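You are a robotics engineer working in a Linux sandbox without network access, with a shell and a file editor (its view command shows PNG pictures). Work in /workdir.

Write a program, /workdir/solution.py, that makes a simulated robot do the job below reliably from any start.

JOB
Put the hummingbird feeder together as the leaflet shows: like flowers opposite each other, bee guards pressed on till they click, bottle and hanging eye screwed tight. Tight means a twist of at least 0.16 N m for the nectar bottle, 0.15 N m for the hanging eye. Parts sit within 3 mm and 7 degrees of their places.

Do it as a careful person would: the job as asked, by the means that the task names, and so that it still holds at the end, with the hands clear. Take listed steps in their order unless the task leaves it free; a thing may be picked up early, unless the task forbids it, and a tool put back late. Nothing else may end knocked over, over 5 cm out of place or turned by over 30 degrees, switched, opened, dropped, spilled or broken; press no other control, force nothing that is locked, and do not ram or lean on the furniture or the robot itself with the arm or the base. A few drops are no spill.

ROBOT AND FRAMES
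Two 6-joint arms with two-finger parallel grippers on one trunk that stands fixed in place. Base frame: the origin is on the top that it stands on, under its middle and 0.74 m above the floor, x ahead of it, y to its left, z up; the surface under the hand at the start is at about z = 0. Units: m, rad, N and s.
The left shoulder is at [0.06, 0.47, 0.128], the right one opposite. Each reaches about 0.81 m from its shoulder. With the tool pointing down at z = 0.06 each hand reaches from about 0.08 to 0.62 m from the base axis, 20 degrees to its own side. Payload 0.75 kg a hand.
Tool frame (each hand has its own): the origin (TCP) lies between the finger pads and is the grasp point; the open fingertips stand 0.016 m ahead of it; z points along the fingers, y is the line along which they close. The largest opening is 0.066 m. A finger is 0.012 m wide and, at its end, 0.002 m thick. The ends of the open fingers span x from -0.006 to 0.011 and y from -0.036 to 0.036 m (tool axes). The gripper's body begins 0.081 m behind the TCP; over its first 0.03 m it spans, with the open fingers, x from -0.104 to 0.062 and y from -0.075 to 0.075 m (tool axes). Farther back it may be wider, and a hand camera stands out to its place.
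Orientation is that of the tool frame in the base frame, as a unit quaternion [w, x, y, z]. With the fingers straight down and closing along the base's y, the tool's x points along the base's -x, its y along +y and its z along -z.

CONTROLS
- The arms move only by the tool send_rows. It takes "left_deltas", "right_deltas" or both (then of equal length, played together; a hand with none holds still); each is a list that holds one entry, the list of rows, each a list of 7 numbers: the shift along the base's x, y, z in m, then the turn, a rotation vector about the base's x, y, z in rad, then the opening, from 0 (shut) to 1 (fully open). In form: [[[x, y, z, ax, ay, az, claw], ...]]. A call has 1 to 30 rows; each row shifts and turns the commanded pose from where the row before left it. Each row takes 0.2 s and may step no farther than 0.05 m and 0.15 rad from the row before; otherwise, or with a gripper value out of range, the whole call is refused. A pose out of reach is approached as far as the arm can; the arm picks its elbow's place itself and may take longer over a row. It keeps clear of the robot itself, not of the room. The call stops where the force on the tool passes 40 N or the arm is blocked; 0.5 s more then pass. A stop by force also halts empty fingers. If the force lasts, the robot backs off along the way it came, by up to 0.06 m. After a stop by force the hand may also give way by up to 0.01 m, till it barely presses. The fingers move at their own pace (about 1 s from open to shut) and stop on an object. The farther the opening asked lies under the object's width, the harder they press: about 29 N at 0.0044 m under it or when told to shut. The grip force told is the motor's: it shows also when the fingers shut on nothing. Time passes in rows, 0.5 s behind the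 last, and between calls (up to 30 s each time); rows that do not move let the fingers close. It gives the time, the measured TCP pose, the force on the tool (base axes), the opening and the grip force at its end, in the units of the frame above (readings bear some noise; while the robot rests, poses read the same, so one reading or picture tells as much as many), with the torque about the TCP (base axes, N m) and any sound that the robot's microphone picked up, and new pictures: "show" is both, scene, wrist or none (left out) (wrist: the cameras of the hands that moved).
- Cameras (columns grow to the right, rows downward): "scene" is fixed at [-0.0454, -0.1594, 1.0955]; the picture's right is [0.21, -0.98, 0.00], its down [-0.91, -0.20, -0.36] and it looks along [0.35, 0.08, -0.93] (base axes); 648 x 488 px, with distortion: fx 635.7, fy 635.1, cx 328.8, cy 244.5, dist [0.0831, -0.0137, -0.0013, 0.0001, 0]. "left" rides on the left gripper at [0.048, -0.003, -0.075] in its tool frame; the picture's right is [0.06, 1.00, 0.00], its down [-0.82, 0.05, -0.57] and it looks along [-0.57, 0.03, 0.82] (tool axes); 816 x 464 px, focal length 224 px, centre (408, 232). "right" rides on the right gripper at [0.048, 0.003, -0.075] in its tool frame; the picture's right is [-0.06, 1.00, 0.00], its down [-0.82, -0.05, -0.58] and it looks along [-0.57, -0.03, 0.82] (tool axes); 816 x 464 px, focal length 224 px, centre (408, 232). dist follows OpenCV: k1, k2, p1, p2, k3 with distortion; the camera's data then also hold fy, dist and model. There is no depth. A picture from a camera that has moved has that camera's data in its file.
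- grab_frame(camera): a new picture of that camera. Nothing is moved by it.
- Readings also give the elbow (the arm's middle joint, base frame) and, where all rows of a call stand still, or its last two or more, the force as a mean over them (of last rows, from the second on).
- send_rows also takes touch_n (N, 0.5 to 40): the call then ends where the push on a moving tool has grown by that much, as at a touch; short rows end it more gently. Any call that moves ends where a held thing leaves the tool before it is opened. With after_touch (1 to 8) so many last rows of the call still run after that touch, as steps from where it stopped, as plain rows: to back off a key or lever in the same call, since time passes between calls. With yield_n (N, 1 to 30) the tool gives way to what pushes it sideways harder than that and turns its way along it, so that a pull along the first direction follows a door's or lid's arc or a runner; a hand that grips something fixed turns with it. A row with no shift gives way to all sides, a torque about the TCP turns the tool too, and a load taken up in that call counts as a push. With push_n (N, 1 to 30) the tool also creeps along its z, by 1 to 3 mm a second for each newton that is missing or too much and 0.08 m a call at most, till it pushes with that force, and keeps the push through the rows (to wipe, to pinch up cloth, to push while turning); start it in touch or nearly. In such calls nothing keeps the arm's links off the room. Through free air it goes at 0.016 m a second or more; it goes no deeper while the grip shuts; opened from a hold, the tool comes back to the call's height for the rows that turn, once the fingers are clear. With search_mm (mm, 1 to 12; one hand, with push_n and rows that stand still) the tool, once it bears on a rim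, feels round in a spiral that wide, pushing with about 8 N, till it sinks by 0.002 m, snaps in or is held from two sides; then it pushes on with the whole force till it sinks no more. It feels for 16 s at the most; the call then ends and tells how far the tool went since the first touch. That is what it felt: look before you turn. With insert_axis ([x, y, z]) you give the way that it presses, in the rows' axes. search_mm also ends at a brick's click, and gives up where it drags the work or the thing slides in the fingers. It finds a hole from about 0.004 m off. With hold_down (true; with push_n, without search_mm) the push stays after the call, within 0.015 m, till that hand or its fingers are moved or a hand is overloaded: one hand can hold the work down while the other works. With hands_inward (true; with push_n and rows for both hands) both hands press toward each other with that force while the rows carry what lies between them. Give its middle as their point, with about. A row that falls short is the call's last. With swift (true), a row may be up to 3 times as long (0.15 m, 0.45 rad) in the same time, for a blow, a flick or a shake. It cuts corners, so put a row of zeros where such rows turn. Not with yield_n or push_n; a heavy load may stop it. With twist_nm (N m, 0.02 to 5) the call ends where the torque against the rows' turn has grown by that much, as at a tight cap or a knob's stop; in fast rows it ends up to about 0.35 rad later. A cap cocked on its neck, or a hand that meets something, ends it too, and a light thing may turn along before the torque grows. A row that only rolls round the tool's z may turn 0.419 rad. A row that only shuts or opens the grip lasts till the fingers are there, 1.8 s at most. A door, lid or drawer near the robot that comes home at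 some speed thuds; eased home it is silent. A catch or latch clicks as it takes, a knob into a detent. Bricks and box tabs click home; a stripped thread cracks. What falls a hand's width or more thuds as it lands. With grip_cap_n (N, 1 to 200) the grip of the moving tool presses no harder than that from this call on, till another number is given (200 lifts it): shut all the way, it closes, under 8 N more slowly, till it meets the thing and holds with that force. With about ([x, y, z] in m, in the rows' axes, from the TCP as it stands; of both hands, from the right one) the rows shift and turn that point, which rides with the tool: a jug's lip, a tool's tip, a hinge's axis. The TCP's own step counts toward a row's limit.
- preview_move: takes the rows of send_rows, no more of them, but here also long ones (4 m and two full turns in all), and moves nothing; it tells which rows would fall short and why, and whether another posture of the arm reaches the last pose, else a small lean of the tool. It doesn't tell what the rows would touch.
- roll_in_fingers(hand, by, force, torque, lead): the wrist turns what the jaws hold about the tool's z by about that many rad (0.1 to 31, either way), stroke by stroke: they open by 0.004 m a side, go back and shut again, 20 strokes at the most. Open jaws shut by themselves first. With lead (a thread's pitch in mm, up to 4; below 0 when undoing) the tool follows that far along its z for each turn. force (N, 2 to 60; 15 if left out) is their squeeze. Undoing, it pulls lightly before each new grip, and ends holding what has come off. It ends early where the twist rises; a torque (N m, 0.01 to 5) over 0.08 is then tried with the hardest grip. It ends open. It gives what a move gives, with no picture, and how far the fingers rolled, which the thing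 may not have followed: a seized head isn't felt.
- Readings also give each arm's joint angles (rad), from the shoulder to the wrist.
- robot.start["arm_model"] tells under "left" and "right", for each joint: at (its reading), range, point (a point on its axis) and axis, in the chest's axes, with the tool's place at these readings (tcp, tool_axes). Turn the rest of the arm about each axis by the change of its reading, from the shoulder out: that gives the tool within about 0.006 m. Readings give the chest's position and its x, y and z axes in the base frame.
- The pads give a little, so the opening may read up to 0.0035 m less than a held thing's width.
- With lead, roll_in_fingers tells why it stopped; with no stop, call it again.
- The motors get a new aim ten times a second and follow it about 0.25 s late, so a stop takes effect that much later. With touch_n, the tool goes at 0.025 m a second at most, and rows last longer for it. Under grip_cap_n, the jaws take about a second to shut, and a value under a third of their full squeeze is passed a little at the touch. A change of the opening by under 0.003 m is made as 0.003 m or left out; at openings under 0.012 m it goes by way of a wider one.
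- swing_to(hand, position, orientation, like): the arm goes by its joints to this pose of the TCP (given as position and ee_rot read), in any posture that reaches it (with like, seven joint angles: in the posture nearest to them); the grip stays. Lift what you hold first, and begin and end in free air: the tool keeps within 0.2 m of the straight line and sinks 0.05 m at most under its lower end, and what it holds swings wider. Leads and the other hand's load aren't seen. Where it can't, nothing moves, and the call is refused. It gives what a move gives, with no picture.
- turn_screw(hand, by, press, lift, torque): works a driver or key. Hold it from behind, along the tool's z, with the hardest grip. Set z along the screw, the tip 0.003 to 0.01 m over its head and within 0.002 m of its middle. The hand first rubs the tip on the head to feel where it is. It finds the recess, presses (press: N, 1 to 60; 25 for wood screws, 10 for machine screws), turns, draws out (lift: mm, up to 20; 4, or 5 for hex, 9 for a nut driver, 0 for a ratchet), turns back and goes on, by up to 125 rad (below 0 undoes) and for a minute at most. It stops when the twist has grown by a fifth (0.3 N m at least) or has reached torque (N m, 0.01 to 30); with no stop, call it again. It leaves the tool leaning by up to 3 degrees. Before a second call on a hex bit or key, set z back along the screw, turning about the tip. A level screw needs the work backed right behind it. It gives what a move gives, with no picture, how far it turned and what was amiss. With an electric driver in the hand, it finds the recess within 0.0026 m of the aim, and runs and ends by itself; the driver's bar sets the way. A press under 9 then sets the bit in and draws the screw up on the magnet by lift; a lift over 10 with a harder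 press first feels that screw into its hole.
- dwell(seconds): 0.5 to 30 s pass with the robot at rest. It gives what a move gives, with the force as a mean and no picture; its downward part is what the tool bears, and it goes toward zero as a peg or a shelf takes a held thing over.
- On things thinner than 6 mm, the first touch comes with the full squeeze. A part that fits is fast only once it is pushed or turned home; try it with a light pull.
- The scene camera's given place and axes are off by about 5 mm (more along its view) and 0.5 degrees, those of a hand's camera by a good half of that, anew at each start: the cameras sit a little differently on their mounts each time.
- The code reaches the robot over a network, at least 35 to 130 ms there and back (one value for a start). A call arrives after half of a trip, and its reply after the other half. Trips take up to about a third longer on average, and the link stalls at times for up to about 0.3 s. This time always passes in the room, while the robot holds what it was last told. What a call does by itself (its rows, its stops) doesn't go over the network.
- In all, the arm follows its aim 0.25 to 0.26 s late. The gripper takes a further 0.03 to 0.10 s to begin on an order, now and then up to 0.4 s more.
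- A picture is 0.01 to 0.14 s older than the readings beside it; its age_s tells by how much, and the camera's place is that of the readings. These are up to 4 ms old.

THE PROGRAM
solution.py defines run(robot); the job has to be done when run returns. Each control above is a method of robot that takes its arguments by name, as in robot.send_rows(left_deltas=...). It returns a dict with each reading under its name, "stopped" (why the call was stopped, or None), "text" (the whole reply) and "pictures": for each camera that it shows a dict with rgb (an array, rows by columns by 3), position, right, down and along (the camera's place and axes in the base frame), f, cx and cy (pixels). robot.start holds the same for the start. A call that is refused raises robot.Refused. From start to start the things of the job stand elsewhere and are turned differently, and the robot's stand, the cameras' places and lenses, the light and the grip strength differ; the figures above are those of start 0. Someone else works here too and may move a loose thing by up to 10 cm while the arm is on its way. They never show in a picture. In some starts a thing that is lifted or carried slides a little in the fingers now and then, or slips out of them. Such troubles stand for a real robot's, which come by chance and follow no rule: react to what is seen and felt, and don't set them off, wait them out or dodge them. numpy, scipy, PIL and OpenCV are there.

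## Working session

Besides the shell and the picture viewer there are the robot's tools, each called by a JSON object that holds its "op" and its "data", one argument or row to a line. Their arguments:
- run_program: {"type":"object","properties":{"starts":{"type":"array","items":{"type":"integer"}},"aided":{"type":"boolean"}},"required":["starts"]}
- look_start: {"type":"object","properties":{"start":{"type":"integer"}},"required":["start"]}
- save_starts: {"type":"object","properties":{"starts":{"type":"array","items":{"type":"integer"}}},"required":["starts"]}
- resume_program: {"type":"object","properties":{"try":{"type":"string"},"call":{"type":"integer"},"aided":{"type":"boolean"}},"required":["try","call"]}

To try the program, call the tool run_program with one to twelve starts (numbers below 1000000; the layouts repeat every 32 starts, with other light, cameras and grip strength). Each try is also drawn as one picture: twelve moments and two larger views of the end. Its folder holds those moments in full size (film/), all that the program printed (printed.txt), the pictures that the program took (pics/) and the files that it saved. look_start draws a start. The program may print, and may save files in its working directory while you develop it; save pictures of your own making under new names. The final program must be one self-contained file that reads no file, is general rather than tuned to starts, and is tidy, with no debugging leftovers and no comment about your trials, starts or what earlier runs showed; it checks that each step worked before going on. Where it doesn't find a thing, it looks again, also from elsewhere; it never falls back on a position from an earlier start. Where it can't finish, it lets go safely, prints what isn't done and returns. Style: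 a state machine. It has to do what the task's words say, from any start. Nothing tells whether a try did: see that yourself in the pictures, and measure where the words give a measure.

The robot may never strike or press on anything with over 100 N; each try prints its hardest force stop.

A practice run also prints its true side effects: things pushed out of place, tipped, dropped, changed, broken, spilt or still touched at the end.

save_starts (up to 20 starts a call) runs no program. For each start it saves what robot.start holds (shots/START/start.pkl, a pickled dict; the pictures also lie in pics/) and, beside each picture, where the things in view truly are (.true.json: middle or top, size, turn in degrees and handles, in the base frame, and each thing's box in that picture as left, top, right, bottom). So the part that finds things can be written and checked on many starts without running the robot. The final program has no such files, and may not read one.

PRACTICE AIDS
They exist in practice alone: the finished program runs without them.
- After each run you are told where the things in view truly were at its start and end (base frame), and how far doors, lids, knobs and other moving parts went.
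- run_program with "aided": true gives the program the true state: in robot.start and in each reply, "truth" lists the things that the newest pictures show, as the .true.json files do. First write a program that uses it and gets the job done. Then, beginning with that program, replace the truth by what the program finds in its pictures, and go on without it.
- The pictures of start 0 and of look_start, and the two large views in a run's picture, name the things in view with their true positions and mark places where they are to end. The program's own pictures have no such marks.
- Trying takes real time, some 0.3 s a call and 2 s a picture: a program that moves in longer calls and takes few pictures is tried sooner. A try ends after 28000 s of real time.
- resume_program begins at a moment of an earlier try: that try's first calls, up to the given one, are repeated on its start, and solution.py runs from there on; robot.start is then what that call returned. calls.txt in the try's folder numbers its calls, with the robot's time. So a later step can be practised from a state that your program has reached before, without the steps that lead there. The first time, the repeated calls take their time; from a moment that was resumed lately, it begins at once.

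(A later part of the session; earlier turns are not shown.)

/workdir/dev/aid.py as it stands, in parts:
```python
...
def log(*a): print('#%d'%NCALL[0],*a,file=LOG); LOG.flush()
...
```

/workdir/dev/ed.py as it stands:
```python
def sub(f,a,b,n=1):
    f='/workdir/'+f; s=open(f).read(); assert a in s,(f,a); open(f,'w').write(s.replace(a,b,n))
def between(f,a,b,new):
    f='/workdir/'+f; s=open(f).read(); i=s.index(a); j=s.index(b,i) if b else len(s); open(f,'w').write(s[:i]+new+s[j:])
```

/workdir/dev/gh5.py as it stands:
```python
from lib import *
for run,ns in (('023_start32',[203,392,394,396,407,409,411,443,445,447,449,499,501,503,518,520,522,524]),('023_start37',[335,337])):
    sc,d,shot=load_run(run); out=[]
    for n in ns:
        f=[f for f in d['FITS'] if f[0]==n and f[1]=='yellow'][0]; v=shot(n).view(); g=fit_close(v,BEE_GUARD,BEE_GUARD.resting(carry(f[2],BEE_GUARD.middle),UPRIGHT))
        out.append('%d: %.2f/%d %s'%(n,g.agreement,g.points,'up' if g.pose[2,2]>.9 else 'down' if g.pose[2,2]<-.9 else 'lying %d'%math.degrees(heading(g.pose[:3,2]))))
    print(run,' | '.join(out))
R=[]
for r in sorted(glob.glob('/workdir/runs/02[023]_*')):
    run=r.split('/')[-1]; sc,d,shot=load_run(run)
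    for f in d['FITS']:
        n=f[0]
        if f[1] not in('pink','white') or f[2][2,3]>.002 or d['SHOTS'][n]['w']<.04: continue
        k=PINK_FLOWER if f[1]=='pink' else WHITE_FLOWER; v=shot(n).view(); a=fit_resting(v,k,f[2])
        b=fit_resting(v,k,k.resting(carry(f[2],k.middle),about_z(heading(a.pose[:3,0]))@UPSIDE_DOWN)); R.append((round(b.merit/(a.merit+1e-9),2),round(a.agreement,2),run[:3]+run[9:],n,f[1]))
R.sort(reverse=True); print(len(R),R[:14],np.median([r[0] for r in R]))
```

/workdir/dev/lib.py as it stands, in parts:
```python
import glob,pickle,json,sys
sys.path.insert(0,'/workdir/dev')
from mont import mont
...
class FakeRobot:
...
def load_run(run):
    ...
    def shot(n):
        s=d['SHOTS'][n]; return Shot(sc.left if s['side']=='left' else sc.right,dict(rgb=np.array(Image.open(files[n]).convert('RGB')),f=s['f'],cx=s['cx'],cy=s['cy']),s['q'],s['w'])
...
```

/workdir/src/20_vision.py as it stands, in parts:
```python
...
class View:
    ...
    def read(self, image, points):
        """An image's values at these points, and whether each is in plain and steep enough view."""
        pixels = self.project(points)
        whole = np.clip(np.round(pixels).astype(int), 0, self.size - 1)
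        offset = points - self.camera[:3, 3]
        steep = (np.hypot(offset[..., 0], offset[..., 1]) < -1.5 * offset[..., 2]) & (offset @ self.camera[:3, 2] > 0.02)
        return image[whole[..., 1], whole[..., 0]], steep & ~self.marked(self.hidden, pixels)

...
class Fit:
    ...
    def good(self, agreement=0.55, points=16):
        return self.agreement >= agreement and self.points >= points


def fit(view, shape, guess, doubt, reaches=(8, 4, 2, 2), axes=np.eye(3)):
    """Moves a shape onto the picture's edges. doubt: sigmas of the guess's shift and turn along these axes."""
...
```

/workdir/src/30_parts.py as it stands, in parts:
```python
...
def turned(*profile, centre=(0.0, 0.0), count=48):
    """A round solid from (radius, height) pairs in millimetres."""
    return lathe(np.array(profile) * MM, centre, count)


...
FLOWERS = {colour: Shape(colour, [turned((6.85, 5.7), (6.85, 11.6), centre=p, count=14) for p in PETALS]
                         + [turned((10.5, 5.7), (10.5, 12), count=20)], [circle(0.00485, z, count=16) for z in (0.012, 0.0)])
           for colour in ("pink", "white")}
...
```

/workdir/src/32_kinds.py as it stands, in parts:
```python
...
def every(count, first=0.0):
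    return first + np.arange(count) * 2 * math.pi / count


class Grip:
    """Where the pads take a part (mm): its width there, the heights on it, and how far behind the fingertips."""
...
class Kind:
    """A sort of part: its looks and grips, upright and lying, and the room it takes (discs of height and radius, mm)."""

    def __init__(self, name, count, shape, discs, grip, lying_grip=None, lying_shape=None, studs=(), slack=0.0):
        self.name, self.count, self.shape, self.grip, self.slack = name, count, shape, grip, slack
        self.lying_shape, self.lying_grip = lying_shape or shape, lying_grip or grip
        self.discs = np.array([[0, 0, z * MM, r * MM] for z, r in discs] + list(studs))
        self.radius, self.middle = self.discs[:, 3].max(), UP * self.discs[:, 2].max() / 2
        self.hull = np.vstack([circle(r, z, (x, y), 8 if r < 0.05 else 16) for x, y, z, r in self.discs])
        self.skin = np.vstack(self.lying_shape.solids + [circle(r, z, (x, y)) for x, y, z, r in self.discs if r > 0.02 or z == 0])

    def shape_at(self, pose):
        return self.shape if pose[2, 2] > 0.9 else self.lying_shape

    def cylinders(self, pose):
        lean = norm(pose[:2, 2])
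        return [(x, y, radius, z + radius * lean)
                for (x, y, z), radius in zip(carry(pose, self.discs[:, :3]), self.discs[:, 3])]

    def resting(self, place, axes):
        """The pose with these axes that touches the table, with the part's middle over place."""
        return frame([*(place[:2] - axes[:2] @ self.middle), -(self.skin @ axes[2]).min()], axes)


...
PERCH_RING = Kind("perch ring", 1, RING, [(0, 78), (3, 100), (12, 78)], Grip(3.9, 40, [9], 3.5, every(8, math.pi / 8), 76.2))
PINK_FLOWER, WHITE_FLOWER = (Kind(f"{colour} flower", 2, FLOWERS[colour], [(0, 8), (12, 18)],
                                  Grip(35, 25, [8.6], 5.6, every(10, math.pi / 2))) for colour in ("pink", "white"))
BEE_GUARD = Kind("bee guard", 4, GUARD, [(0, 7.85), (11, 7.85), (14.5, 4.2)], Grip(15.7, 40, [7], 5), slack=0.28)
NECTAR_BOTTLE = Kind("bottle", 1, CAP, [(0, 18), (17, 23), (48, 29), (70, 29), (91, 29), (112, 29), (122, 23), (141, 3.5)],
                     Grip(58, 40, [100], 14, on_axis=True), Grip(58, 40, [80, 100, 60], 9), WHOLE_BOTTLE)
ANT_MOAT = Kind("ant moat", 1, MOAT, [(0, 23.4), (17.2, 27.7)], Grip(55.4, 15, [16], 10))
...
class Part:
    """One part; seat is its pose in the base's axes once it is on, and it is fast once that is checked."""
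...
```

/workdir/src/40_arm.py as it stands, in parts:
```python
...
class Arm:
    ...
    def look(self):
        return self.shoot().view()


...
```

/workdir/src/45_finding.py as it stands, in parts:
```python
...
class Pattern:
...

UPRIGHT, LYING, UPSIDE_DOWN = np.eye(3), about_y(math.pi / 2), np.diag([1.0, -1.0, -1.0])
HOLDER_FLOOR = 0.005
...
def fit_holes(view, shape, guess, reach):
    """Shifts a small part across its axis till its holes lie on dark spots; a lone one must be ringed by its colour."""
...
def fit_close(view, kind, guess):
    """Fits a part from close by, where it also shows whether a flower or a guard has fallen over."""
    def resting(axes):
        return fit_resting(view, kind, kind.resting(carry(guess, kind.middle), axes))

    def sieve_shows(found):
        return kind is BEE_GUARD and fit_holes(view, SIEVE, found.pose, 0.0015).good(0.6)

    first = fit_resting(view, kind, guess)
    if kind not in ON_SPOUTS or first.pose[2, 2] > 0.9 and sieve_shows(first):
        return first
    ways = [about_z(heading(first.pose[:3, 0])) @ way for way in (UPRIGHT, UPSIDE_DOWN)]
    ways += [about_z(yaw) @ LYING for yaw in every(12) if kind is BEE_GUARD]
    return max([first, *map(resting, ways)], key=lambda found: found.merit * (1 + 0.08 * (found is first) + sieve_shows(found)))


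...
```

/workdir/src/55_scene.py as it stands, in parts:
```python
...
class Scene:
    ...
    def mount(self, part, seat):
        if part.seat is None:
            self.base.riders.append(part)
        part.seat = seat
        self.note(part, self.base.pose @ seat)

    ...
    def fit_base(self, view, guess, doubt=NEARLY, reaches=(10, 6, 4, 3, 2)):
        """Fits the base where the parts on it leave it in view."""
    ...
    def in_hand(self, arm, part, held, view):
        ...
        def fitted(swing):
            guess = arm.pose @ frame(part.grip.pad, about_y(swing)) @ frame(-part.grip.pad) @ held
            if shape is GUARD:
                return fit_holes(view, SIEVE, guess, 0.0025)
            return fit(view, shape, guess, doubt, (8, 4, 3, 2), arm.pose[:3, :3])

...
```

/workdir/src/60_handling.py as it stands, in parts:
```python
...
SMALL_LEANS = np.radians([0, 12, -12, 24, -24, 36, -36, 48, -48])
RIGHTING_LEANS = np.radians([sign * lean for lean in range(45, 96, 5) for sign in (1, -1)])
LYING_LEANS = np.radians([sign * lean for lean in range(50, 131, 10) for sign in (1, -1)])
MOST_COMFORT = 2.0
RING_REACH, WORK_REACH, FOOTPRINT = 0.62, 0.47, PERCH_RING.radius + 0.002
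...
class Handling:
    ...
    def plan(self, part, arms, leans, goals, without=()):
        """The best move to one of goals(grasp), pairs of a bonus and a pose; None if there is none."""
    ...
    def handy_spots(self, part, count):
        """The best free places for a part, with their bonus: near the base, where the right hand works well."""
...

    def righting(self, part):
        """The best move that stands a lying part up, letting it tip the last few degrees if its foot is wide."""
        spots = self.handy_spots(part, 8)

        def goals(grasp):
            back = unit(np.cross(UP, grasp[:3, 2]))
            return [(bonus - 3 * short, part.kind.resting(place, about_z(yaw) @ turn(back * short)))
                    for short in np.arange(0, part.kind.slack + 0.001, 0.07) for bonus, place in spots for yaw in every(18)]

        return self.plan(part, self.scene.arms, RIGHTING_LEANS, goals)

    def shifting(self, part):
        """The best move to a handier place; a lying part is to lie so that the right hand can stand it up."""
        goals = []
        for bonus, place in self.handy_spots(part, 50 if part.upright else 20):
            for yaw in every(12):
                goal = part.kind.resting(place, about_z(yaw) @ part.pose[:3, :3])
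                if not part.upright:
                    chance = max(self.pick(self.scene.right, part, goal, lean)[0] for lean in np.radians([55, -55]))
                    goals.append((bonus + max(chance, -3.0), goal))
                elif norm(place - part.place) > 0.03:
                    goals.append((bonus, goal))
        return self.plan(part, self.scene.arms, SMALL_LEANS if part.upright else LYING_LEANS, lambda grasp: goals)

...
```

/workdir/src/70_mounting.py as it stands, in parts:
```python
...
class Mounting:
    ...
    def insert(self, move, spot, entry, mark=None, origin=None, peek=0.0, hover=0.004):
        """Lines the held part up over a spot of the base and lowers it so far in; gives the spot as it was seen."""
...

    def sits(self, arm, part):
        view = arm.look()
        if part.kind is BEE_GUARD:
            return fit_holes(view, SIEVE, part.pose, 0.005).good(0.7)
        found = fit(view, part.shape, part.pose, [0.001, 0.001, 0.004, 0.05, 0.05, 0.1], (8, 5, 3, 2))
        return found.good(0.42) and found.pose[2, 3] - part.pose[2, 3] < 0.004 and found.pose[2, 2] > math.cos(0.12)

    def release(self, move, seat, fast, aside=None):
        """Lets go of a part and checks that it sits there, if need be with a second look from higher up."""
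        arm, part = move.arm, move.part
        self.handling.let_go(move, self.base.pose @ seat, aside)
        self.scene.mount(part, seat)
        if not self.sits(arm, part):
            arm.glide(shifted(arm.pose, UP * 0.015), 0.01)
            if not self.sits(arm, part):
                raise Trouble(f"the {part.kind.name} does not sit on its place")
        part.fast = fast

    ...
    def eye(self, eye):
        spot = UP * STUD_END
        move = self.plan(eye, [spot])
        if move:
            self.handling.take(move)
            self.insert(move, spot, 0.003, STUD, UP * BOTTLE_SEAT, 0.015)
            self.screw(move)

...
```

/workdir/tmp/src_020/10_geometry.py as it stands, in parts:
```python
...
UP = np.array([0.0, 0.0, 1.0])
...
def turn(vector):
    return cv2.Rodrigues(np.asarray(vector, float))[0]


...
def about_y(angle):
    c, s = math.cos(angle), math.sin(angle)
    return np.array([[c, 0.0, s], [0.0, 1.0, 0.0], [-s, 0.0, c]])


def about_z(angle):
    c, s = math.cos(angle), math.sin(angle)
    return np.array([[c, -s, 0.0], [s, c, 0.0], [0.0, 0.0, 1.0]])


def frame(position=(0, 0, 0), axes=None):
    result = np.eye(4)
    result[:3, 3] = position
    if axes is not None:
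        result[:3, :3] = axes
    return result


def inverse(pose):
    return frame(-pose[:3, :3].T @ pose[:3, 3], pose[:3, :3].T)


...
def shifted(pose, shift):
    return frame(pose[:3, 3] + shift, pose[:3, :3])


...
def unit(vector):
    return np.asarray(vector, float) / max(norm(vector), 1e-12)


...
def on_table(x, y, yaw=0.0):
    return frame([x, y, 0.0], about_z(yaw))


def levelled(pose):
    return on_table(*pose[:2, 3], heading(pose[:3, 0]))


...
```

View /workdir/tmp/a.png

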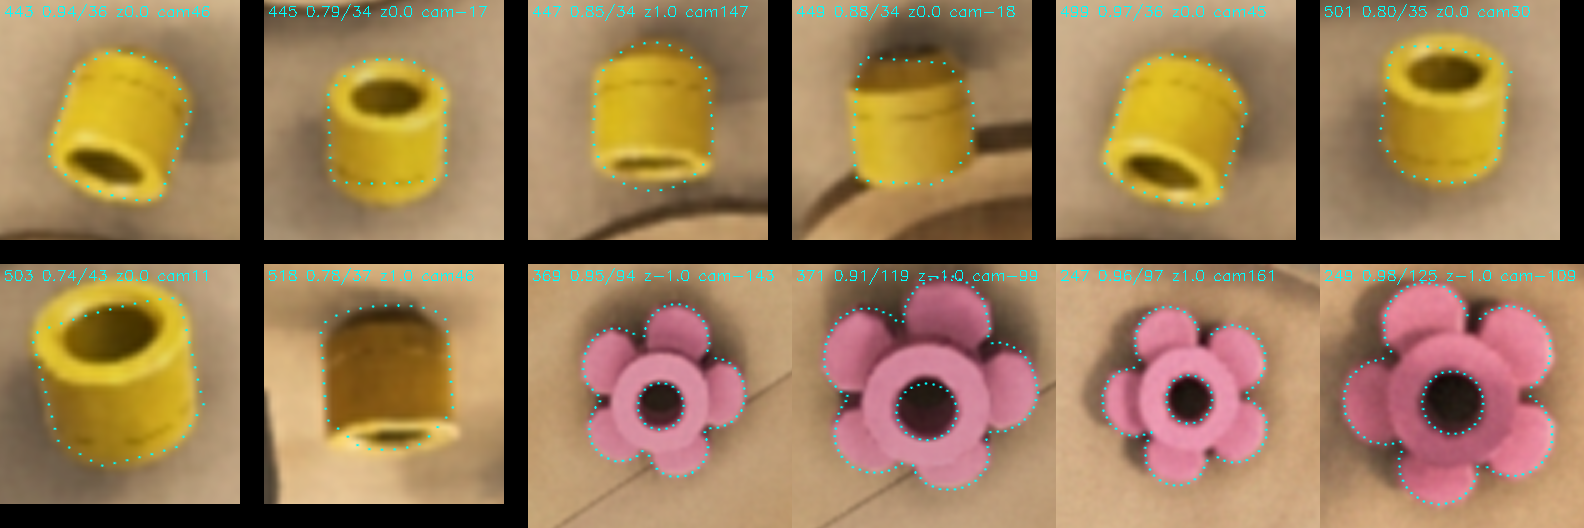

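```bash
cd /workdir; cat > tmp/p.py <<'EOF'
import sys; sys.path.insert(0,'/workdir/dev')
from ed import *
sub('src/45_finding.py','''    ways += [about_z(yaw) @ LYING for yaw in every(12) if kind is BEE_GUARD]
    return max([first, *map(resting, ways)], key=lambda found: found.merit * (1 + 0.08 * (found is first) + sieve_shows(found)))
''','''    ways += [about_z(yaw) @ way for way in (LYING, ON_SHOULDER) for yaw in every(12) if kind is BEE_GUARD]
    return max([first, *map(resting, ways)], key=lambda found: found.merit * (1 + 0.03 * (found is first) + sieve_shows(found)))
''')
sub('src/45_finding.py','UPRIGHT, LYING, UPSIDE_DOWN = np.eye(3), about_y(math.pi / 2), np.diag([1.0, -1.0, -1.0])',
 'UPRIGHT, LYING, ON_SHOULDER, UPSIDE_DOWN = np.eye(3), about_y(math.pi / 2), about_y(2.33), np.diag([1.0, -1.0, -1.0])')
sub('src/30_parts.py','[turned((10.5, 5.7), (10.5, 12), count=20)]','[turned((10.5, 0), (10.5, 12), count=20)]')
sub('src/55_scene.py','            if shape is GUARD:\n','            if shape is GUARD and part.upright:\n')
between('src/60_handling.py','    def righting(','    def shifting(','''    def righting(self, part):
        """The best move that stands a lying part up, or else turns one that is on its head as far as halfway."""
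        def goals(grasp):
            back = unit(np.cross(UP, grasp[:3, 2]))
            return [(bonus - 3 * tilt - 80 * drop, shifted(part.kind.resting(place, about_z(yaw) @ turn(back * tilt)), UP * drop))
                    for tilt, drop in ends for bonus, place in spots for yaw in every(18)]

        spots = self.handy_spots(part, 8)
        if part.pose[2, 2] < -0.5:
            leans, ends = OVERTURNING_LEANS, [(part.kind.halfway, drop) for drop in (0.0, 0.006, 0.015)]
        else:
            leans, ends = RIGHTING_LEANS, [(tilt, 0.0) for tilt in np.arange(0, part.kind.slack + 0.001, 0.07)]
        return self.plan(part, self.scene.arms, leans, goals)

''')
sub('src/60_handling.py','''RIGHTING_LEANS = np.radians([sign * lean for lean in range(45, 96, 5) for sign in (1, -1)])
LYING_LEANS = np.radians([sign * lean for lean in range(50, 131, 10) for sign in (1, -1)])
''','''RIGHTING_LEANS, OVERTURNING_LEANS, LYING_LEANS = (np.radians([sign * lean for lean in range(*span) for sign in (1, -1)])
                                                  for span in ((45, 96, 5), (95, 146, 5), (50, 171, 10)))
''')
sub('src/32_kinds.py','''    """A sort of part: its looks and grips, upright and lying, and the room it takes (discs of height and radius, mm)."""

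    def __init__(self, name, count, shape, discs, grip, lying_grip=None, lying_shape=None, studs=(), slack=0.0):
        self.name, self.count, self.shape, self.grip, self.slack = name, count, shape, grip, slack
''','''    """A sort of part: its looks and grips, upright and lying, and the room it takes (discs of height and radius, mm).

    It may be let go at a tilt of up to slack and still stand; from its head it is turned to the tilt halfway.
    """

    def __init__(self, name, count, shape, discs, grip, lying_grip=None, lying_shape=None, studs=(), slack=0.0, halfway=1.53):
        self.name, self.count, self.shape, self.grip, self.slack, self.halfway = name, count, shape, grip, slack, halfway
''')
sub('src/32_kinds.py','''[(0, 8), (12, 18)],
                                  Grip(35, 25, [8.6], 5.6, every(10, math.pi / 2))) for colour in ("pink", "white"))''','''[(0, 10.5), (12, 18)],
                                  Grip(35, 25, [8.6], 5.6, every(10, math.pi / 2)), halfway=1.25)
                             for colour in ("pink", "white"))''')
between('src/70_mounting.py','    def sits(','    def release(','''    def sits(self, arm, part):
        """Whether a picture shows the part level on its seat, measured against the base where that is in view."""
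        view, pose, play = arm.look(), part.pose, 0.007
        if part.kind is BEE_GUARD:
            return fit_holes(view, SIEVE, pose, 0.005).good(0.7)
        base = self.scene.fit_base(view, self.base.pose)
        if base.good(0.45, 60):
            pose, play = base.pose @ part.seat, 0.004
        found = fit(view, part.shape, pose, [0.001, 0.001, 0.004, 0.05, 0.05, 0.1], (8, 5, 3, 2))
        return found.good(0.42) and found.pose[2, 3] - pose[2, 3] < play and found.pose[2, 2] > math.cos(0.12)

''')
EOF
python3 tmp/p.py; cd dev; export OMP_NUM_THREADS=1; python3 gh5.py; cat > st.py <<'EOF'
# seat checks replayed
from lib import *
for r in sorted(glob.glob('/workdir/runs/02[23]_*')):
    run=r.split('/')[-1]; sc,d,shot=load_run(run); out=[]; L=open(r+'/log.txt').read().split('\n'); B=None; sc.base.riders=[]
    ns={int(l.split()[0][1:]):l for l in L if '  ON ' in l and 'guard' not in l and 'bottle' not in l and 'eye' not in l or 'does not sit' in l}
    for f in d['FITS']:
        if f[1]=='red' and f[2][2,3]<.01 and f[4]>.45: B=levelled(f[3])
        if f[0] in ns and f[1] in('pink','white','green') and f[2][2,3]>.005:
            l=ns.pop(f[0]); k={'pink':PINK_FLOWER,'white':WHITE_FLOWER}.get(f[1]) or (ANT_MOAT if f[2][2,3]>.1 else PERCH_RING)
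            if k is ANT_MOAT: B=on_table(*f[2][:2,3]); sc.mount(Part(NECTAR_BOTTLE,B),frame(UP*.034))
            sc.base.pose=B; p=Part(k,f[2]); sc.mount(p,inverse(B)@f[2]); v=shot(f[0]).view(); b=sc.fit_base(v,B); ok=b.good(.45,60); P=b.pose@p.seat if ok else p.pose
            g=fit(v,p.shape,P,[0.001,0.001,0.004,0.05,0.05,0.1],(8,5,3,2)); out.append('%s b%.2f/%d %.2f dz%.1f t%.1f'%(k.name[:2],b.agreement,b.points,g.agreement,(g.pose-P)[2,3]*1000,math.degrees(math.acos(g.pose[2,2]))))
    print(run,' | '.join(out[:7]))
EOF
python3 st.py
```

```text
023_start32 203: 1.00/68 down | 392: 1.00/34 lying 94 | 394: 1.00/34 lying 88 | 396: 0.95/44 lying 92 | 407: 1.00/42 up | 409: 1.00/33 up | 411: 1.00/43 up | 443: 0.94/50 lying -166 | 445: 0.98/50 lying -165 | 447: 0.85/47 lying -166 | 449: 0.88/34 lying 92 | 499: 0.94/51 lying -164 | 501: 0.98/51 lying -159 | 503: 1.00/65 lying -159 | 518: 0.82/38 lying 11 | 520: 1.00/53 down | 522: 0.96/53 down | 524: 0.96/68 down
023_start37 335: 0.96/55 down | 337: 0.96/73 down
140 [(1.43, 0.62, '02332', 371, 'pink'), (1.37, 0.68, '02332', 369, 'pink'), (1.3, 0.12, '02232', 136, 'white'), (1.11, 0.88, '02337', 249, 'pink'), (0.99, 0.96, '02337', 247, 'pink'), (0.86, 0.85, '0207', 167, 'white'), (0.85, 0.92, '02232', 230, 'pink'), (0.82, 0.98, '0207', 146, 'pink'), (0.82, 0.94, '0207', 148, 'pink'), (0.81, 0.95, '02232', 168, 'white'), (0.8, 0.96, '02022', 217, 'pink'), (0.79, 0.97, '02245', 128, 'pink'), (0.79, 0.96, '0207', 126, 'white'), (0.79, 0.91, '02232', 232, 'pink')] 0.6
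022_start32 pe b0.70/201 0.48 dz2.5 t0.8 | wh b0.96/228 0.83 dz-0.6 t0.6 | wh b1.00/221 0.62 dz-1.2 t2.0 | pi b0.98/198 0.78 dz-0.4 t0.8 | pi b0.97/190 0.69 dz-0.4 t0.7
022_start45 pe b0.71/221 0.51 dz3.2 t1.0 | pi b0.99/223 0.78 dz-0.4 t0.6 | pi b1.00/218 0.69 dz-0.4 t1.0 | wh b0.99/180 0.62 dz-1.2 t3.2 | wh b0.99/193 0.87 dz0.5 t0.8 | an b0.83/103 0.87 dz-1.2 t0.5
022_start49 pe b0.40/203 0.51 dz1.9 t1.5 | wh b0.94/177 0.82 dz-0.3 t0.3 | pi b0.92/180 0.67 dz-0.5 t0.9 | wh b1.00/156 0.68 dz-1.1 t1.6 | pi b0.89/151 0.67 dz0.4 t0.7
022_start60 pe b0.91/140 0.54 dz3.7 t2.0 | wh b0.99/216 0.64 dz-1.3 t1.5 | pi b0.81/192 0.64 dz0.7 t0.9 | wh b0.75/187 0.81 dz-0.4 t0.6 | pi b0.93/216 0.64 dz-0.2 t1.1 | an b0.86/107 0.88 dz-0.9 t0.3
022_start67 pe b0.73/236 0.57 dz2.7 t0.8 | pi b0.99/213 0.75 dz0.4 t2.0 | wh b0.94/199 0.69 dz0.5 t1.2 | wh b0.90/198 0.85 dz0.5 t1.2 | pi b0.96/179 0.74 dz0.5 t0.9 | an b0.91/96 0.88 dz-1.0 t0.5
022_start74 pe b0.63/231 0.56 dz4.1 t0.6 | wh b0.99/213 0.66 dz-1.2 t2.3 | wh b0.99/213 0.79 dz-0.1 t0.5 | pi b1.00/174 0.61 dz-0.0 t0.6 | pi b1.00/151 0.83 dz-0.2 t0.9 | an b0.91/90 0.87 dz0.2 t0.5
023_start32 pe b0.58/236 0.62 dz3.4 t0.5 | wh b0.99/233 0.61 dz-1.2 t0.6 | pi b0.99/204 0.83 dz-0.5 t0.5 | wh b1.00/195 0.71 dz-0.9 t1.5 | pi b1.00/172 0.78 dz-4.4 t2.3
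023_start37 pe b0.57/239 0.56 dz3.4 t0.9 | pi b0.99/209 0.72 dz-1.7 t0.3 | pi b0.97/181 0.67 dz-0.0 t0.8 | wh b0.92/170 0.71 dz-1.0 t1.0 | wh b0.89/160 0.71 dz0.2 t0.8
023_start42 pe b0.84/238 0.56 dz2.0 t0.8 | wh b1.00/212 0.62 dz-0.0 t1.4 | pi b0.84/184 0.75 dz1.6 t1.0 | pi b0.94/205 0.87 dz3.8 t1.1 | pi b0.94/204 0.87 dz3.4 t1.1 | pi b0.95/194 0.87 dz2.9 t0.9 | pi b0.94/206 0.90 dz3.9 t1.4
023_start49 
```

```bash
cd /workdir; ls; wc -l src/*.py; cat dev/build.sh; cat src/10_geometry.py src/20_vision.py src/30_parts.py
```

```text
dev
pics
runs
shots
solution.py
src
start0
tmp
   97 src/10_geometry.py
  217 src/20_vision.py
   69 src/30_parts.py
  100 src/32_kinds.py
   49 src/35_room.py
  310 src/40_arm.py
  214 src/45_finding.py
   93 src/50_calibration.py
  202 src/55_scene.py
  283 src/60_handling.py
  280 src/70_mounting.py
   95 src/80_machine.py
 2009 total
#!/bin/bash
cd /workdir; cat src/[0-8]*.py dev/true.py dev/aid.py dev/$1.py > solution.py; python3 -c "import ast;ast.parse(open('solution.py').read())"
import collections
import contextlib
import copy
import enum
import math

import cv2
import numpy as np
from scipy.optimize import least_squares
from scipy.spatial.transform import Rotation

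UP = np.array([0.0, 0.0, 1.0])
NEVER = -math.inf


# ---------------------------------------------------------------- geometry

def turn(vector):
    return cv2.Rodrigues(np.asarray(vector, float))[0]


def turn_of(matrix):
    return Rotation.from_matrix(matrix).as_rotvec()


def about_y(angle):
    c, s = math.cos(angle), math.sin(angle)
    return np.array([[c, 0.0, s], [0.0, 1.0, 0.0], [-s, 0.0, c]])


def about_z(angle):
    c, s = math.cos(angle), math.sin(angle)
    return np.array([[c, -s, 0.0], [s, c, 0.0], [0.0, 0.0, 1.0]])


def frame(position=(0, 0, 0), axes=None):
    result = np.eye(4)
    result[:3, 3] = position
    if axes is not None:
        result[:3, :3] = axes
    return result


def inverse(pose):
    return frame(-pose[:3, :3].T @ pose[:3, 3], pose[:3, :3].T)


def carry(pose, points):
    return np.asarray(points) @ pose[:3, :3].T + pose[:3, 3]


def shifted(pose, shift):
    return frame(pose[:3, 3] + shift, pose[:3, :3])


def norm(vector):
    return float(np.linalg.norm(vector))


def unit(vector):
    return np.asarray(vector, float) / max(norm(vector), 1e-12)


def wrap(angle, period=2 * math.pi):
    return (angle + period / 2) % period - period / 2


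def heading(vector):
    return math.atan2(vector[1], vector[0])


def angle_between(a, b):
    return math.atan2(norm(np.cross(a, b)), float(np.dot(a, b)))


def bend(a, b):
    """The smallest turn that takes direction a to direction b."""
    return turn(unit(np.cross(a, b)) * angle_between(a, b))


def on_table(x, y, yaw=0.0):
    return frame([x, y, 0.0], about_z(yaw))


def levelled(pose):
    return on_table(*pose[:2, 3], heading(pose[:3, 0]))


def wrap_spin(axes, fold):
    """The turn of these axes, as a vector, for a thing that looks the same fold times a turn."""
    spin = heading(axes[:, 0])
    return turn_of(axes @ about_z(wrap(spin, 2 * math.pi / fold) - spin))


def hand_axes(yaw, pitch=0.0):
    """Fingers down, camera looking along the heading yaw; pitch points the fingers that way too."""
    return about_z(yaw) @ about_y(math.pi - pitch)


# ------------------------------------------------------------------ vision

WOOD = np.array([190.0, 157.0, 116.0], np.float32)


def ramp(value, low, high):
    return np.clip((value - low) / (high - low), 0.0, 1.0)


def tints(rgb):
    r, g, b = rgb[..., 0], rgb[..., 1], rgb[..., 2]
    return (r - g) / (r + g + 12), (g - b) / (g + b + 12), rgb.max(axis=-1)


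def likeness(colour, rgb):
    """How much (0 to 1) white-balanced pixels look like the named colour."""
    warm, sallow, bright = tints(rgb)
    if colour == "red":
        return ramp(warm - 0.5 * np.abs(sallow), 0.13, 0.33)
    if colour == "green":
        return ramp(warm, 0.02, -0.14)
    if colour == "yellow":
        return ramp(sallow - 0.7 * np.abs(warm), 0.17, 0.33)
    if colour == "pink":
        return ramp(warm - 1.5 * sallow, 0.0, 0.2) * ramp(sallow + 0.3 * (0.3 - warm), 0.1, 0.04) * ramp(warm, 0.5, 0.4)
    if colour == "white":
        return ramp(np.abs(warm) + np.abs(sallow), 0.17, 0.08) * ramp(bright, 70, 110)
    if colour == "glossy red":
        glare = ramp(sallow - 0.15 * warm, 0.05, 0.02) * ramp(bright, 175, 205) * ramp(warm, 0.0, 0.03)
        return np.maximum(likeness("red", rgb), glare)
    if colour == "glass":
        return np.maximum(likeness("white", rgb), likeness("red", rgb))
    if colour == "dark":
        return ramp(bright, 150, 90)
    if colour == "black":
        return ramp(bright, 115, 75) * ramp(np.abs(warm) + np.abs(sallow), 0.24, 0.12)
    return ramp(np.abs(warm - 0.09) + np.abs(sallow - 0.15), 0.2, 0.12)


class Shape:
    """A part as its colour, convex solids whose union makes its outline, and rims of dark holes (at z = 0, underneath)."""

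    def __init__(self, colour, solids, holes=()):
        self.colour, self.solids, self.holes = colour, solids, holes


def circle(radius, z, centre=(0.0, 0.0), count=48):
    a = np.linspace(0, 2 * math.pi, count, endpoint=False)
    return np.stack([centre[0] + radius * np.cos(a), centre[1] + radius * np.sin(a), np.full(count, z)], axis=1)


def lathe(profile, centre=(0.0, 0.0), count=48):
    return np.vstack([circle(radius, z, centre, count) for radius, z in profile])


class View:
    """One picture with the camera's pose, white-balanced on the table's wood."""

    def __init__(self, picture, camera):
        self.camera, self.focal = camera, picture["f"]
        self.middle = np.array([picture["cx"], picture["cy"]]) - 0.5
        rgb = np.asarray(picture["rgb"], np.float32)
        self.size = np.array(rgb.shape[1::-1])
        self.rgb = cv2.GaussianBlur(rgb, (0, 0), 0.6) * (WOOD / self.wood_in(rgb))
        self.hidden = np.zeros(rgb.shape[:2], np.uint8)

    def wood_in(self, rgb):
        v, u = np.mgrid[2:rgb.shape[0]:6, 2:rgb.shape[1]:6]
        pixels, spots = rgb[v, u].reshape(-1, 3), self.on_level(np.stack([u.ravel(), v.ravel()], 1), 0.0)
        warm, sallow, bright = tints(pixels)
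        keep = ((np.abs(spots[:, 0] - 0.3) < 0.35) & (np.abs(spots[:, 1]) < 0.55) & (bright > 75)
                & (np.abs(warm - 0.06) < 0.14) & (sallow > -0.06) & (sallow < 0.35))
        return np.median(pixels[keep], axis=0) if keep.sum() > 200 else WOOD

    def project(self, points):
        local = (np.asarray(points) - self.camera[:3, 3]) @ self.camera[:3, :3]
        return self.focal * local[..., :2] / np.maximum(local[..., 2:], 0.004) + self.middle

    def rays(self, pixels):
        flat = (np.asarray(pixels, float) - self.middle) / self.focal
        return np.concatenate([flat, np.ones(flat.shape[:-1] + (1,))], axis=-1) @ self.camera[:3, :3].T

    def on_level(self, pixels, z):
        rays = self.rays(pixels)
        return self.camera[:3, 3] + rays * (z - self.camera[2, 3]) / np.minimum(rays[..., 2:], -1e-6)

    def sample(self, pixels, image=None):
        grid = pixels.astype(np.float32)
        return cv2.remap(self.rgb if image is None else image, grid[..., 0], grid[..., 1], cv2.INTER_LINEAR,
                         borderMode=cv2.BORDER_REPLICATE)

    def marked(self, mask, pixels):
        """Whether pixels lie in the mask or outside of the picture."""
        whole = np.round(pixels).astype(int)
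        inside = np.clip(whole, 0, self.size - 1)
        return (mask[inside[..., 1], inside[..., 0]] > 0) | (whole != inside).any(axis=-1)

    def read(self, image, points):
        """An image's values at these points, and whether each is in plain and steep enough view."""
        pixels = self.project(points)
        whole = np.clip(np.round(pixels).astype(int), 0, self.size - 1)
        offset = points - self.camera[:3, 3]
        steep = (np.hypot(offset[..., 0], offset[..., 1]) < -1.5 * offset[..., 2]) & (offset @ self.camera[:3, 2] > 0.02)
        return image[whole[..., 1], whole[..., 0]], steep & ~self.marked(self.hidden, pixels)

    def outline_of(self, solids, pose):
        mask = np.zeros_like(self.hidden)
        for solid in solids:
            points = carry(pose, solid)
            points = points[(points - self.camera[:3, 3]) @ self.camera[:3, 2] > 0.004]
            if len(points):
                hull = cv2.convexHull(np.clip(self.project(points), -4000, 4000).astype(np.float32))
                cv2.fillConvexPoly(mask, np.round(hull[:, 0] * 16).astype(np.int32), 1, shift=4)
        return mask

    def without(self, solids, pose, margin=2, spared=()):
        """The same view with these solids hidden."""
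        view = copy.copy(self)
        mask = cv2.dilate(self.outline_of(solids, pose), np.ones((2 * margin + 1,) * 2, np.uint8))
        view.hidden = self.hidden | (mask & ~self.outline_of(spared, pose))
        return view

    def contour(self, shape, pose):
        """Visible points of the shape's outline and hole rims, their normals in the picture, and which are rims."""
        mask = self.outline_of(shape.solids, pose)
        height = carry(inverse(pose), self.camera[:3, 3])[2]
        facing = [hole for hole in shape.holes if (height - hole[0, 2] if hole[0, 2] else -height) > 0.02]
        points, normals, rims = [], [], []
        for solid, is_rim in [(s, False) for s in shape.solids] + [(hole, True) for hole in facing]:
            flat = np.clip(self.project(carry(pose, solid)), -4000, 4000)
            corner = cv2.convexHull(flat.astype(np.float32), returnPoints=False)[:, 0]
            after = np.roll(corner, -1)
            sides = flat[after] - flat[corner]
            lengths = np.linalg.norm(sides, axis=1) + 1e-9
            ends = np.cumsum(lengths)
            marks = np.linspace(0, ends[-1], int(np.clip(ends[-1] / 2.5, 10, 200)), endpoint=False)
            side = np.searchsorted(ends, marks, side="right")
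            share = (1 - (ends[side] - marks) / lengths[side])[:, None]
            point = solid[corner[side]] * (1 - share) + solid[after[side]] * share
            normal = sides[side][:, ::-1] * [1, -1] / lengths[side, None]
            where = self.project(carry(pose, point))
            normal *= np.sign(np.sum(normal * (where - flat[corner].mean(axis=0)), axis=1))[:, None]
            seen = ~(self.marked(self.hidden, where + 2 * normal) | self.marked(self.hidden, where - 2 * normal))
            if not is_rim:
                seen &= ~self.marked(mask, where + 1.8 * normal)
            points.append(point[seen])
            normals.append(normal[seen])
            rims.append(np.full(seen.sum(), is_rim))
        return np.vstack(points), np.vstack(normals), np.concatenate(rims)

    def edges(self, colour, where, normals, rims, reach):
        """How far along the normals the picture's edges lie, and whether one was found."""
        span = 5
        steps = np.arange(-2 * reach - span - 2, 2 * reach + span + 3) / 2
        line = where[:, None] + steps[:, None] * normals[:, None]
        rgb = self.sample(line)
        like, light = likeness(colour, rgb), np.log(rgb.max(axis=-1) + 15)
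        signal = np.where(rims[:, None], -1.6 * light, like)
        total = np.cumsum(np.pad(signal, ((0, 0), (1, 0))), axis=1)
        k = np.arange(span + 2, len(steps) - span - 2)
        drop = (total[:, k] - total[:, k - span] - total[:, k + span + 1] + total[:, k + 1]) / span
        drop = np.where(rims[:, None], drop * like[:, k + span], drop)
        blocked = self.marked(self.hidden, line)
        drop *= ~(blocked[:, k - span] | blocked[:, k + span])
        best = np.argmax(drop * np.exp(-0.5 * (steps[k] / (1.2 * reach)) ** 2), axis=1)
        rows = np.arange(len(where))
        found, centre = drop[rows, best] > 0.25, k[best]
        window = rgb[rows[:, None], centre[:, None] + np.arange(-span, span + 1)]
        inner, outer = window[:, :2].mean(axis=1), window[:, -2:].mean(axis=1)
        contrast = np.sum((inner - outer) ** 2, axis=1)
        mix = np.clip(np.einsum("nsc,nc->ns", window - outer[:, None], inner - outer) / (contrast[:, None] + 1), 0, 1)
        return steps[centre] + (mix.sum(axis=1) - span - 0.5) / 2, found & (contrast > 150)


class Fit:
    """A pose with the share of the visible contour that agrees with it, and how much of it was visible."""

    def __init__(self, pose, agreement=0.0, points=0, spread=None):
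        self.pose, self.agreement, self.points, self.spread = pose, agreement, points, spread

    @property
    def merit(self):
        return self.agreement * math.sqrt(self.points)

    def good(self, agreement=0.55, points=16):
        return self.agreement >= agreement and self.points >= points


def fit(view, shape, guess, doubt, reaches=(8, 4, 2, 2), axes=np.eye(3)):
    """Moves a shape onto the picture's edges. doubt: sigmas of the guess's shift and turn along these axes."""
    pose, own = guess, np.kron(np.eye(2), guess[:3, :3].T @ axes)
    weight = own @ np.diag(1 / np.square(doubt)) @ own.T
    for reach in reaches:
        points, normals, rims = view.contour(shape, pose)
        if len(points) < 6:
            return Fit(guess)
        where = view.project(carry(pose, points))
        offsets, found = view.edges(shape.colour, where, normals, rims, reach)
        if found.sum() < 5:
            return Fit(guess, 0.0, len(points))
        target = (where + offsets[:, None] * normals)[found]
        model, normal = points[found], normals[found]
        for scale in (reach, reach / 2, reach / 3):
            now = view.project(carry(pose, model))
            miss = np.sum((target - now) * normal, axis=1)
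            moves = [np.broadcast_to(axis, model.shape) for axis in np.eye(3)] + [np.cross(a, model) for a in np.eye(3)]
            slope = np.stack([np.sum((view.project(carry(pose, model + 1e-5 * m)) - now) * normal, axis=1) / 1e-5
                              for m in moves], axis=1)
            trust = 0.5 / (1 + (miss / scale) ** 2) ** 2
            back = inverse(pose) @ guess
            gain = slope.T @ (slope * trust[:, None]) + weight
            change = np.linalg.solve(gain, slope.T @ (trust * miss) + weight @ np.r_[back[:3, 3], turn_of(back[:3, :3])])
            pose = pose @ frame(change[:3], turn(change[3:]))
    miss = np.sum((target - view.project(carry(pose, model))) * normal, axis=1)
    return Fit(pose, float(np.sum(np.abs(miss) < 1.2)) / len(points), len(points), np.linalg.inv(gain))


# -------------------------------------------------------------------- parts

MM = 0.001
FULL_OPENING = 0.066
SPOUTS = [np.array([0.052 * math.cos(a), 0.052 * math.sin(a), 0.0]) for a in np.radians([45, 135, 225, 315])]
SPOUT_TOP, COLLAR_TOP = 0.055, 0.047


def turned(*profile, centre=(0.0, 0.0), count=48):
    """A round solid from (radius, height) pairs in millimetres."""
    return lathe(np.array(profile) * MM, centre, count)


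COLLAR = turned((23.5, 34), (23.5, 47))
ROUND_BASE = Shape("red", [turned((76, 6), (76, 11), count=72), turned((72, 11), (72, 28.5), (68.4, 34), count=72), COLLAR],
                   [circle(0.019, COLLAR_TOP)])
SPOUT = Shape("red", [turned((4, 46), (4, 54), (3, 55), count=16)], [circle(0.0016, SPOUT_TOP, count=12)])
STEMS, BORES = ([points + spout for spout in SPOUTS] for points in (SPOUT.solids[0], SPOUT.holes[0]))
BASE = Shape("red", ROUND_BASE.solids + STEMS, ROUND_BASE.holes + BORES)
RINGED_BASE = Shape("red", [turned((73.5, 22.7), (72, 28.5), (68.4, 34), count=72), COLLAR] + STEMS, BASE.holes)


def hoop(profile, count, corners=3):
    """A ring with this cross-section, (radius, height) pairs in millimetres, as convex pieces."""
    return [np.array([[r * math.cos(a), r * math.sin(a), z] for r, z in profile
                      for a in np.linspace(k, k + 1, corners) * 2 * math.pi / count]) * MM for k in range(count)]


def tube(radius, z, thickness):
    return circle(thickness, 0, (radius, z), 8)[:, :2]


PETALS = circle(0.01155, 0, count=5)
FLOWERS = {colour: Shape(colour, [turned((6.85, 5.7), (6.85, 11.6), centre=p, count=14) for p in PETALS]
                         + [turned((10.5, 0), (10.5, 12), count=20)], [circle(0.00485, z, count=16) for z in (0.012, 0.0)])
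           for colour in ("pink", "white")}
GUARD = Shape("yellow", [turned((7.85, 0), (7.85, 10.9), (4.2, 14.5), count=24)], [circle(0.0049, 0.0, count=16)])
SIEVE = Shape("yellow", [], [circle(0.0008, 0.0145, hole, 6) for hole in circle(0.00265, 0, count=6)])
MOAT = Shape("green", [turned((23.4, 0), (27.7, 17.2))], [circle(0.0045, 0.011, count=16)])
SPOKE = np.array([[r, y, z] for r in (78, 97) for y in (-2.6, 2.6) for z in (0.8, 4)]) * MM
RING = Shape("green", hoop([(74.3, 0), (74.3, 11.7), (78.2, 11.7), (78.2, 0)], 24) + hoop(tube(97.4, 2.6, 2.5), 24)
             + [SPOKE @ about_z(k * math.pi / 4).T for k in range(8)])
EYE_RING_HEIGHT = 0.0307
EYE = Shape("black", [turned((11.4, -0.2), (11.4, 11.5), (7.5, 17.5), count=24)]
            + [piece[:, [0, 2, 1]] + UP * EYE_RING_HEIGHT for piece in hoop(tube(14, 0, 3.5), 12, 2)])
CAP_TOP, STUD_TOP, HUB_TOP = 0.122, 0.141, 0.011
CAP = Shape("glossy red", [turned((23, 119), (23, 122)), turned((3.5, 122), (3.5, 141), count=16)])
STUD = Shape("red", [turned((3.5, 133), (3.5, 141), count=16)])
BOTTLE = Shape("glossy red", CAP.solids + [turned((22.8, 14.7), (22.8, 17.4))])
GLASS = [turned((17.8, 0.3), (17.8, 15), count=24), turned((20.8, 17.4), (20.8, 26.3), count=24),
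         turned((20.8, 26.3), (27.5, 47), (27.5, 113.3), (22.6, 119), count=24)]
WHOLE_BOTTLE = Shape("glass", BOTTLE.solids + GLASS)
LEAFLET_LEAN = math.radians(27)
LEAFLET = np.array([[0.0, y, z] for y in np.linspace(-0.215, 0.215, 20) for z in np.linspace(-0.005, 0.305, 16)])


def mirrored(points, opening):
    return [(np.array(points) * MM + [0, opening / 2, 0]) * [1, side, 1] for side in (-1, 1)]


def fingers(opening):
    return mirrored([[8.4, -0.1, 15.2], [-1.5, -0.1, 15.2], [8.4, 1.6, 15.2],
                     [19.1, 27, -40], [-21.4, 5.4, -40], [-21.4, 27, -40]], opening)


def finger_roots(opening):
    return mirrored([[27, 17, -40], [27, 300, -40], [-24, 4, -40], [-30, 4, -55], [-200, 4, -60], [-200, 300, -60]], opening)
```

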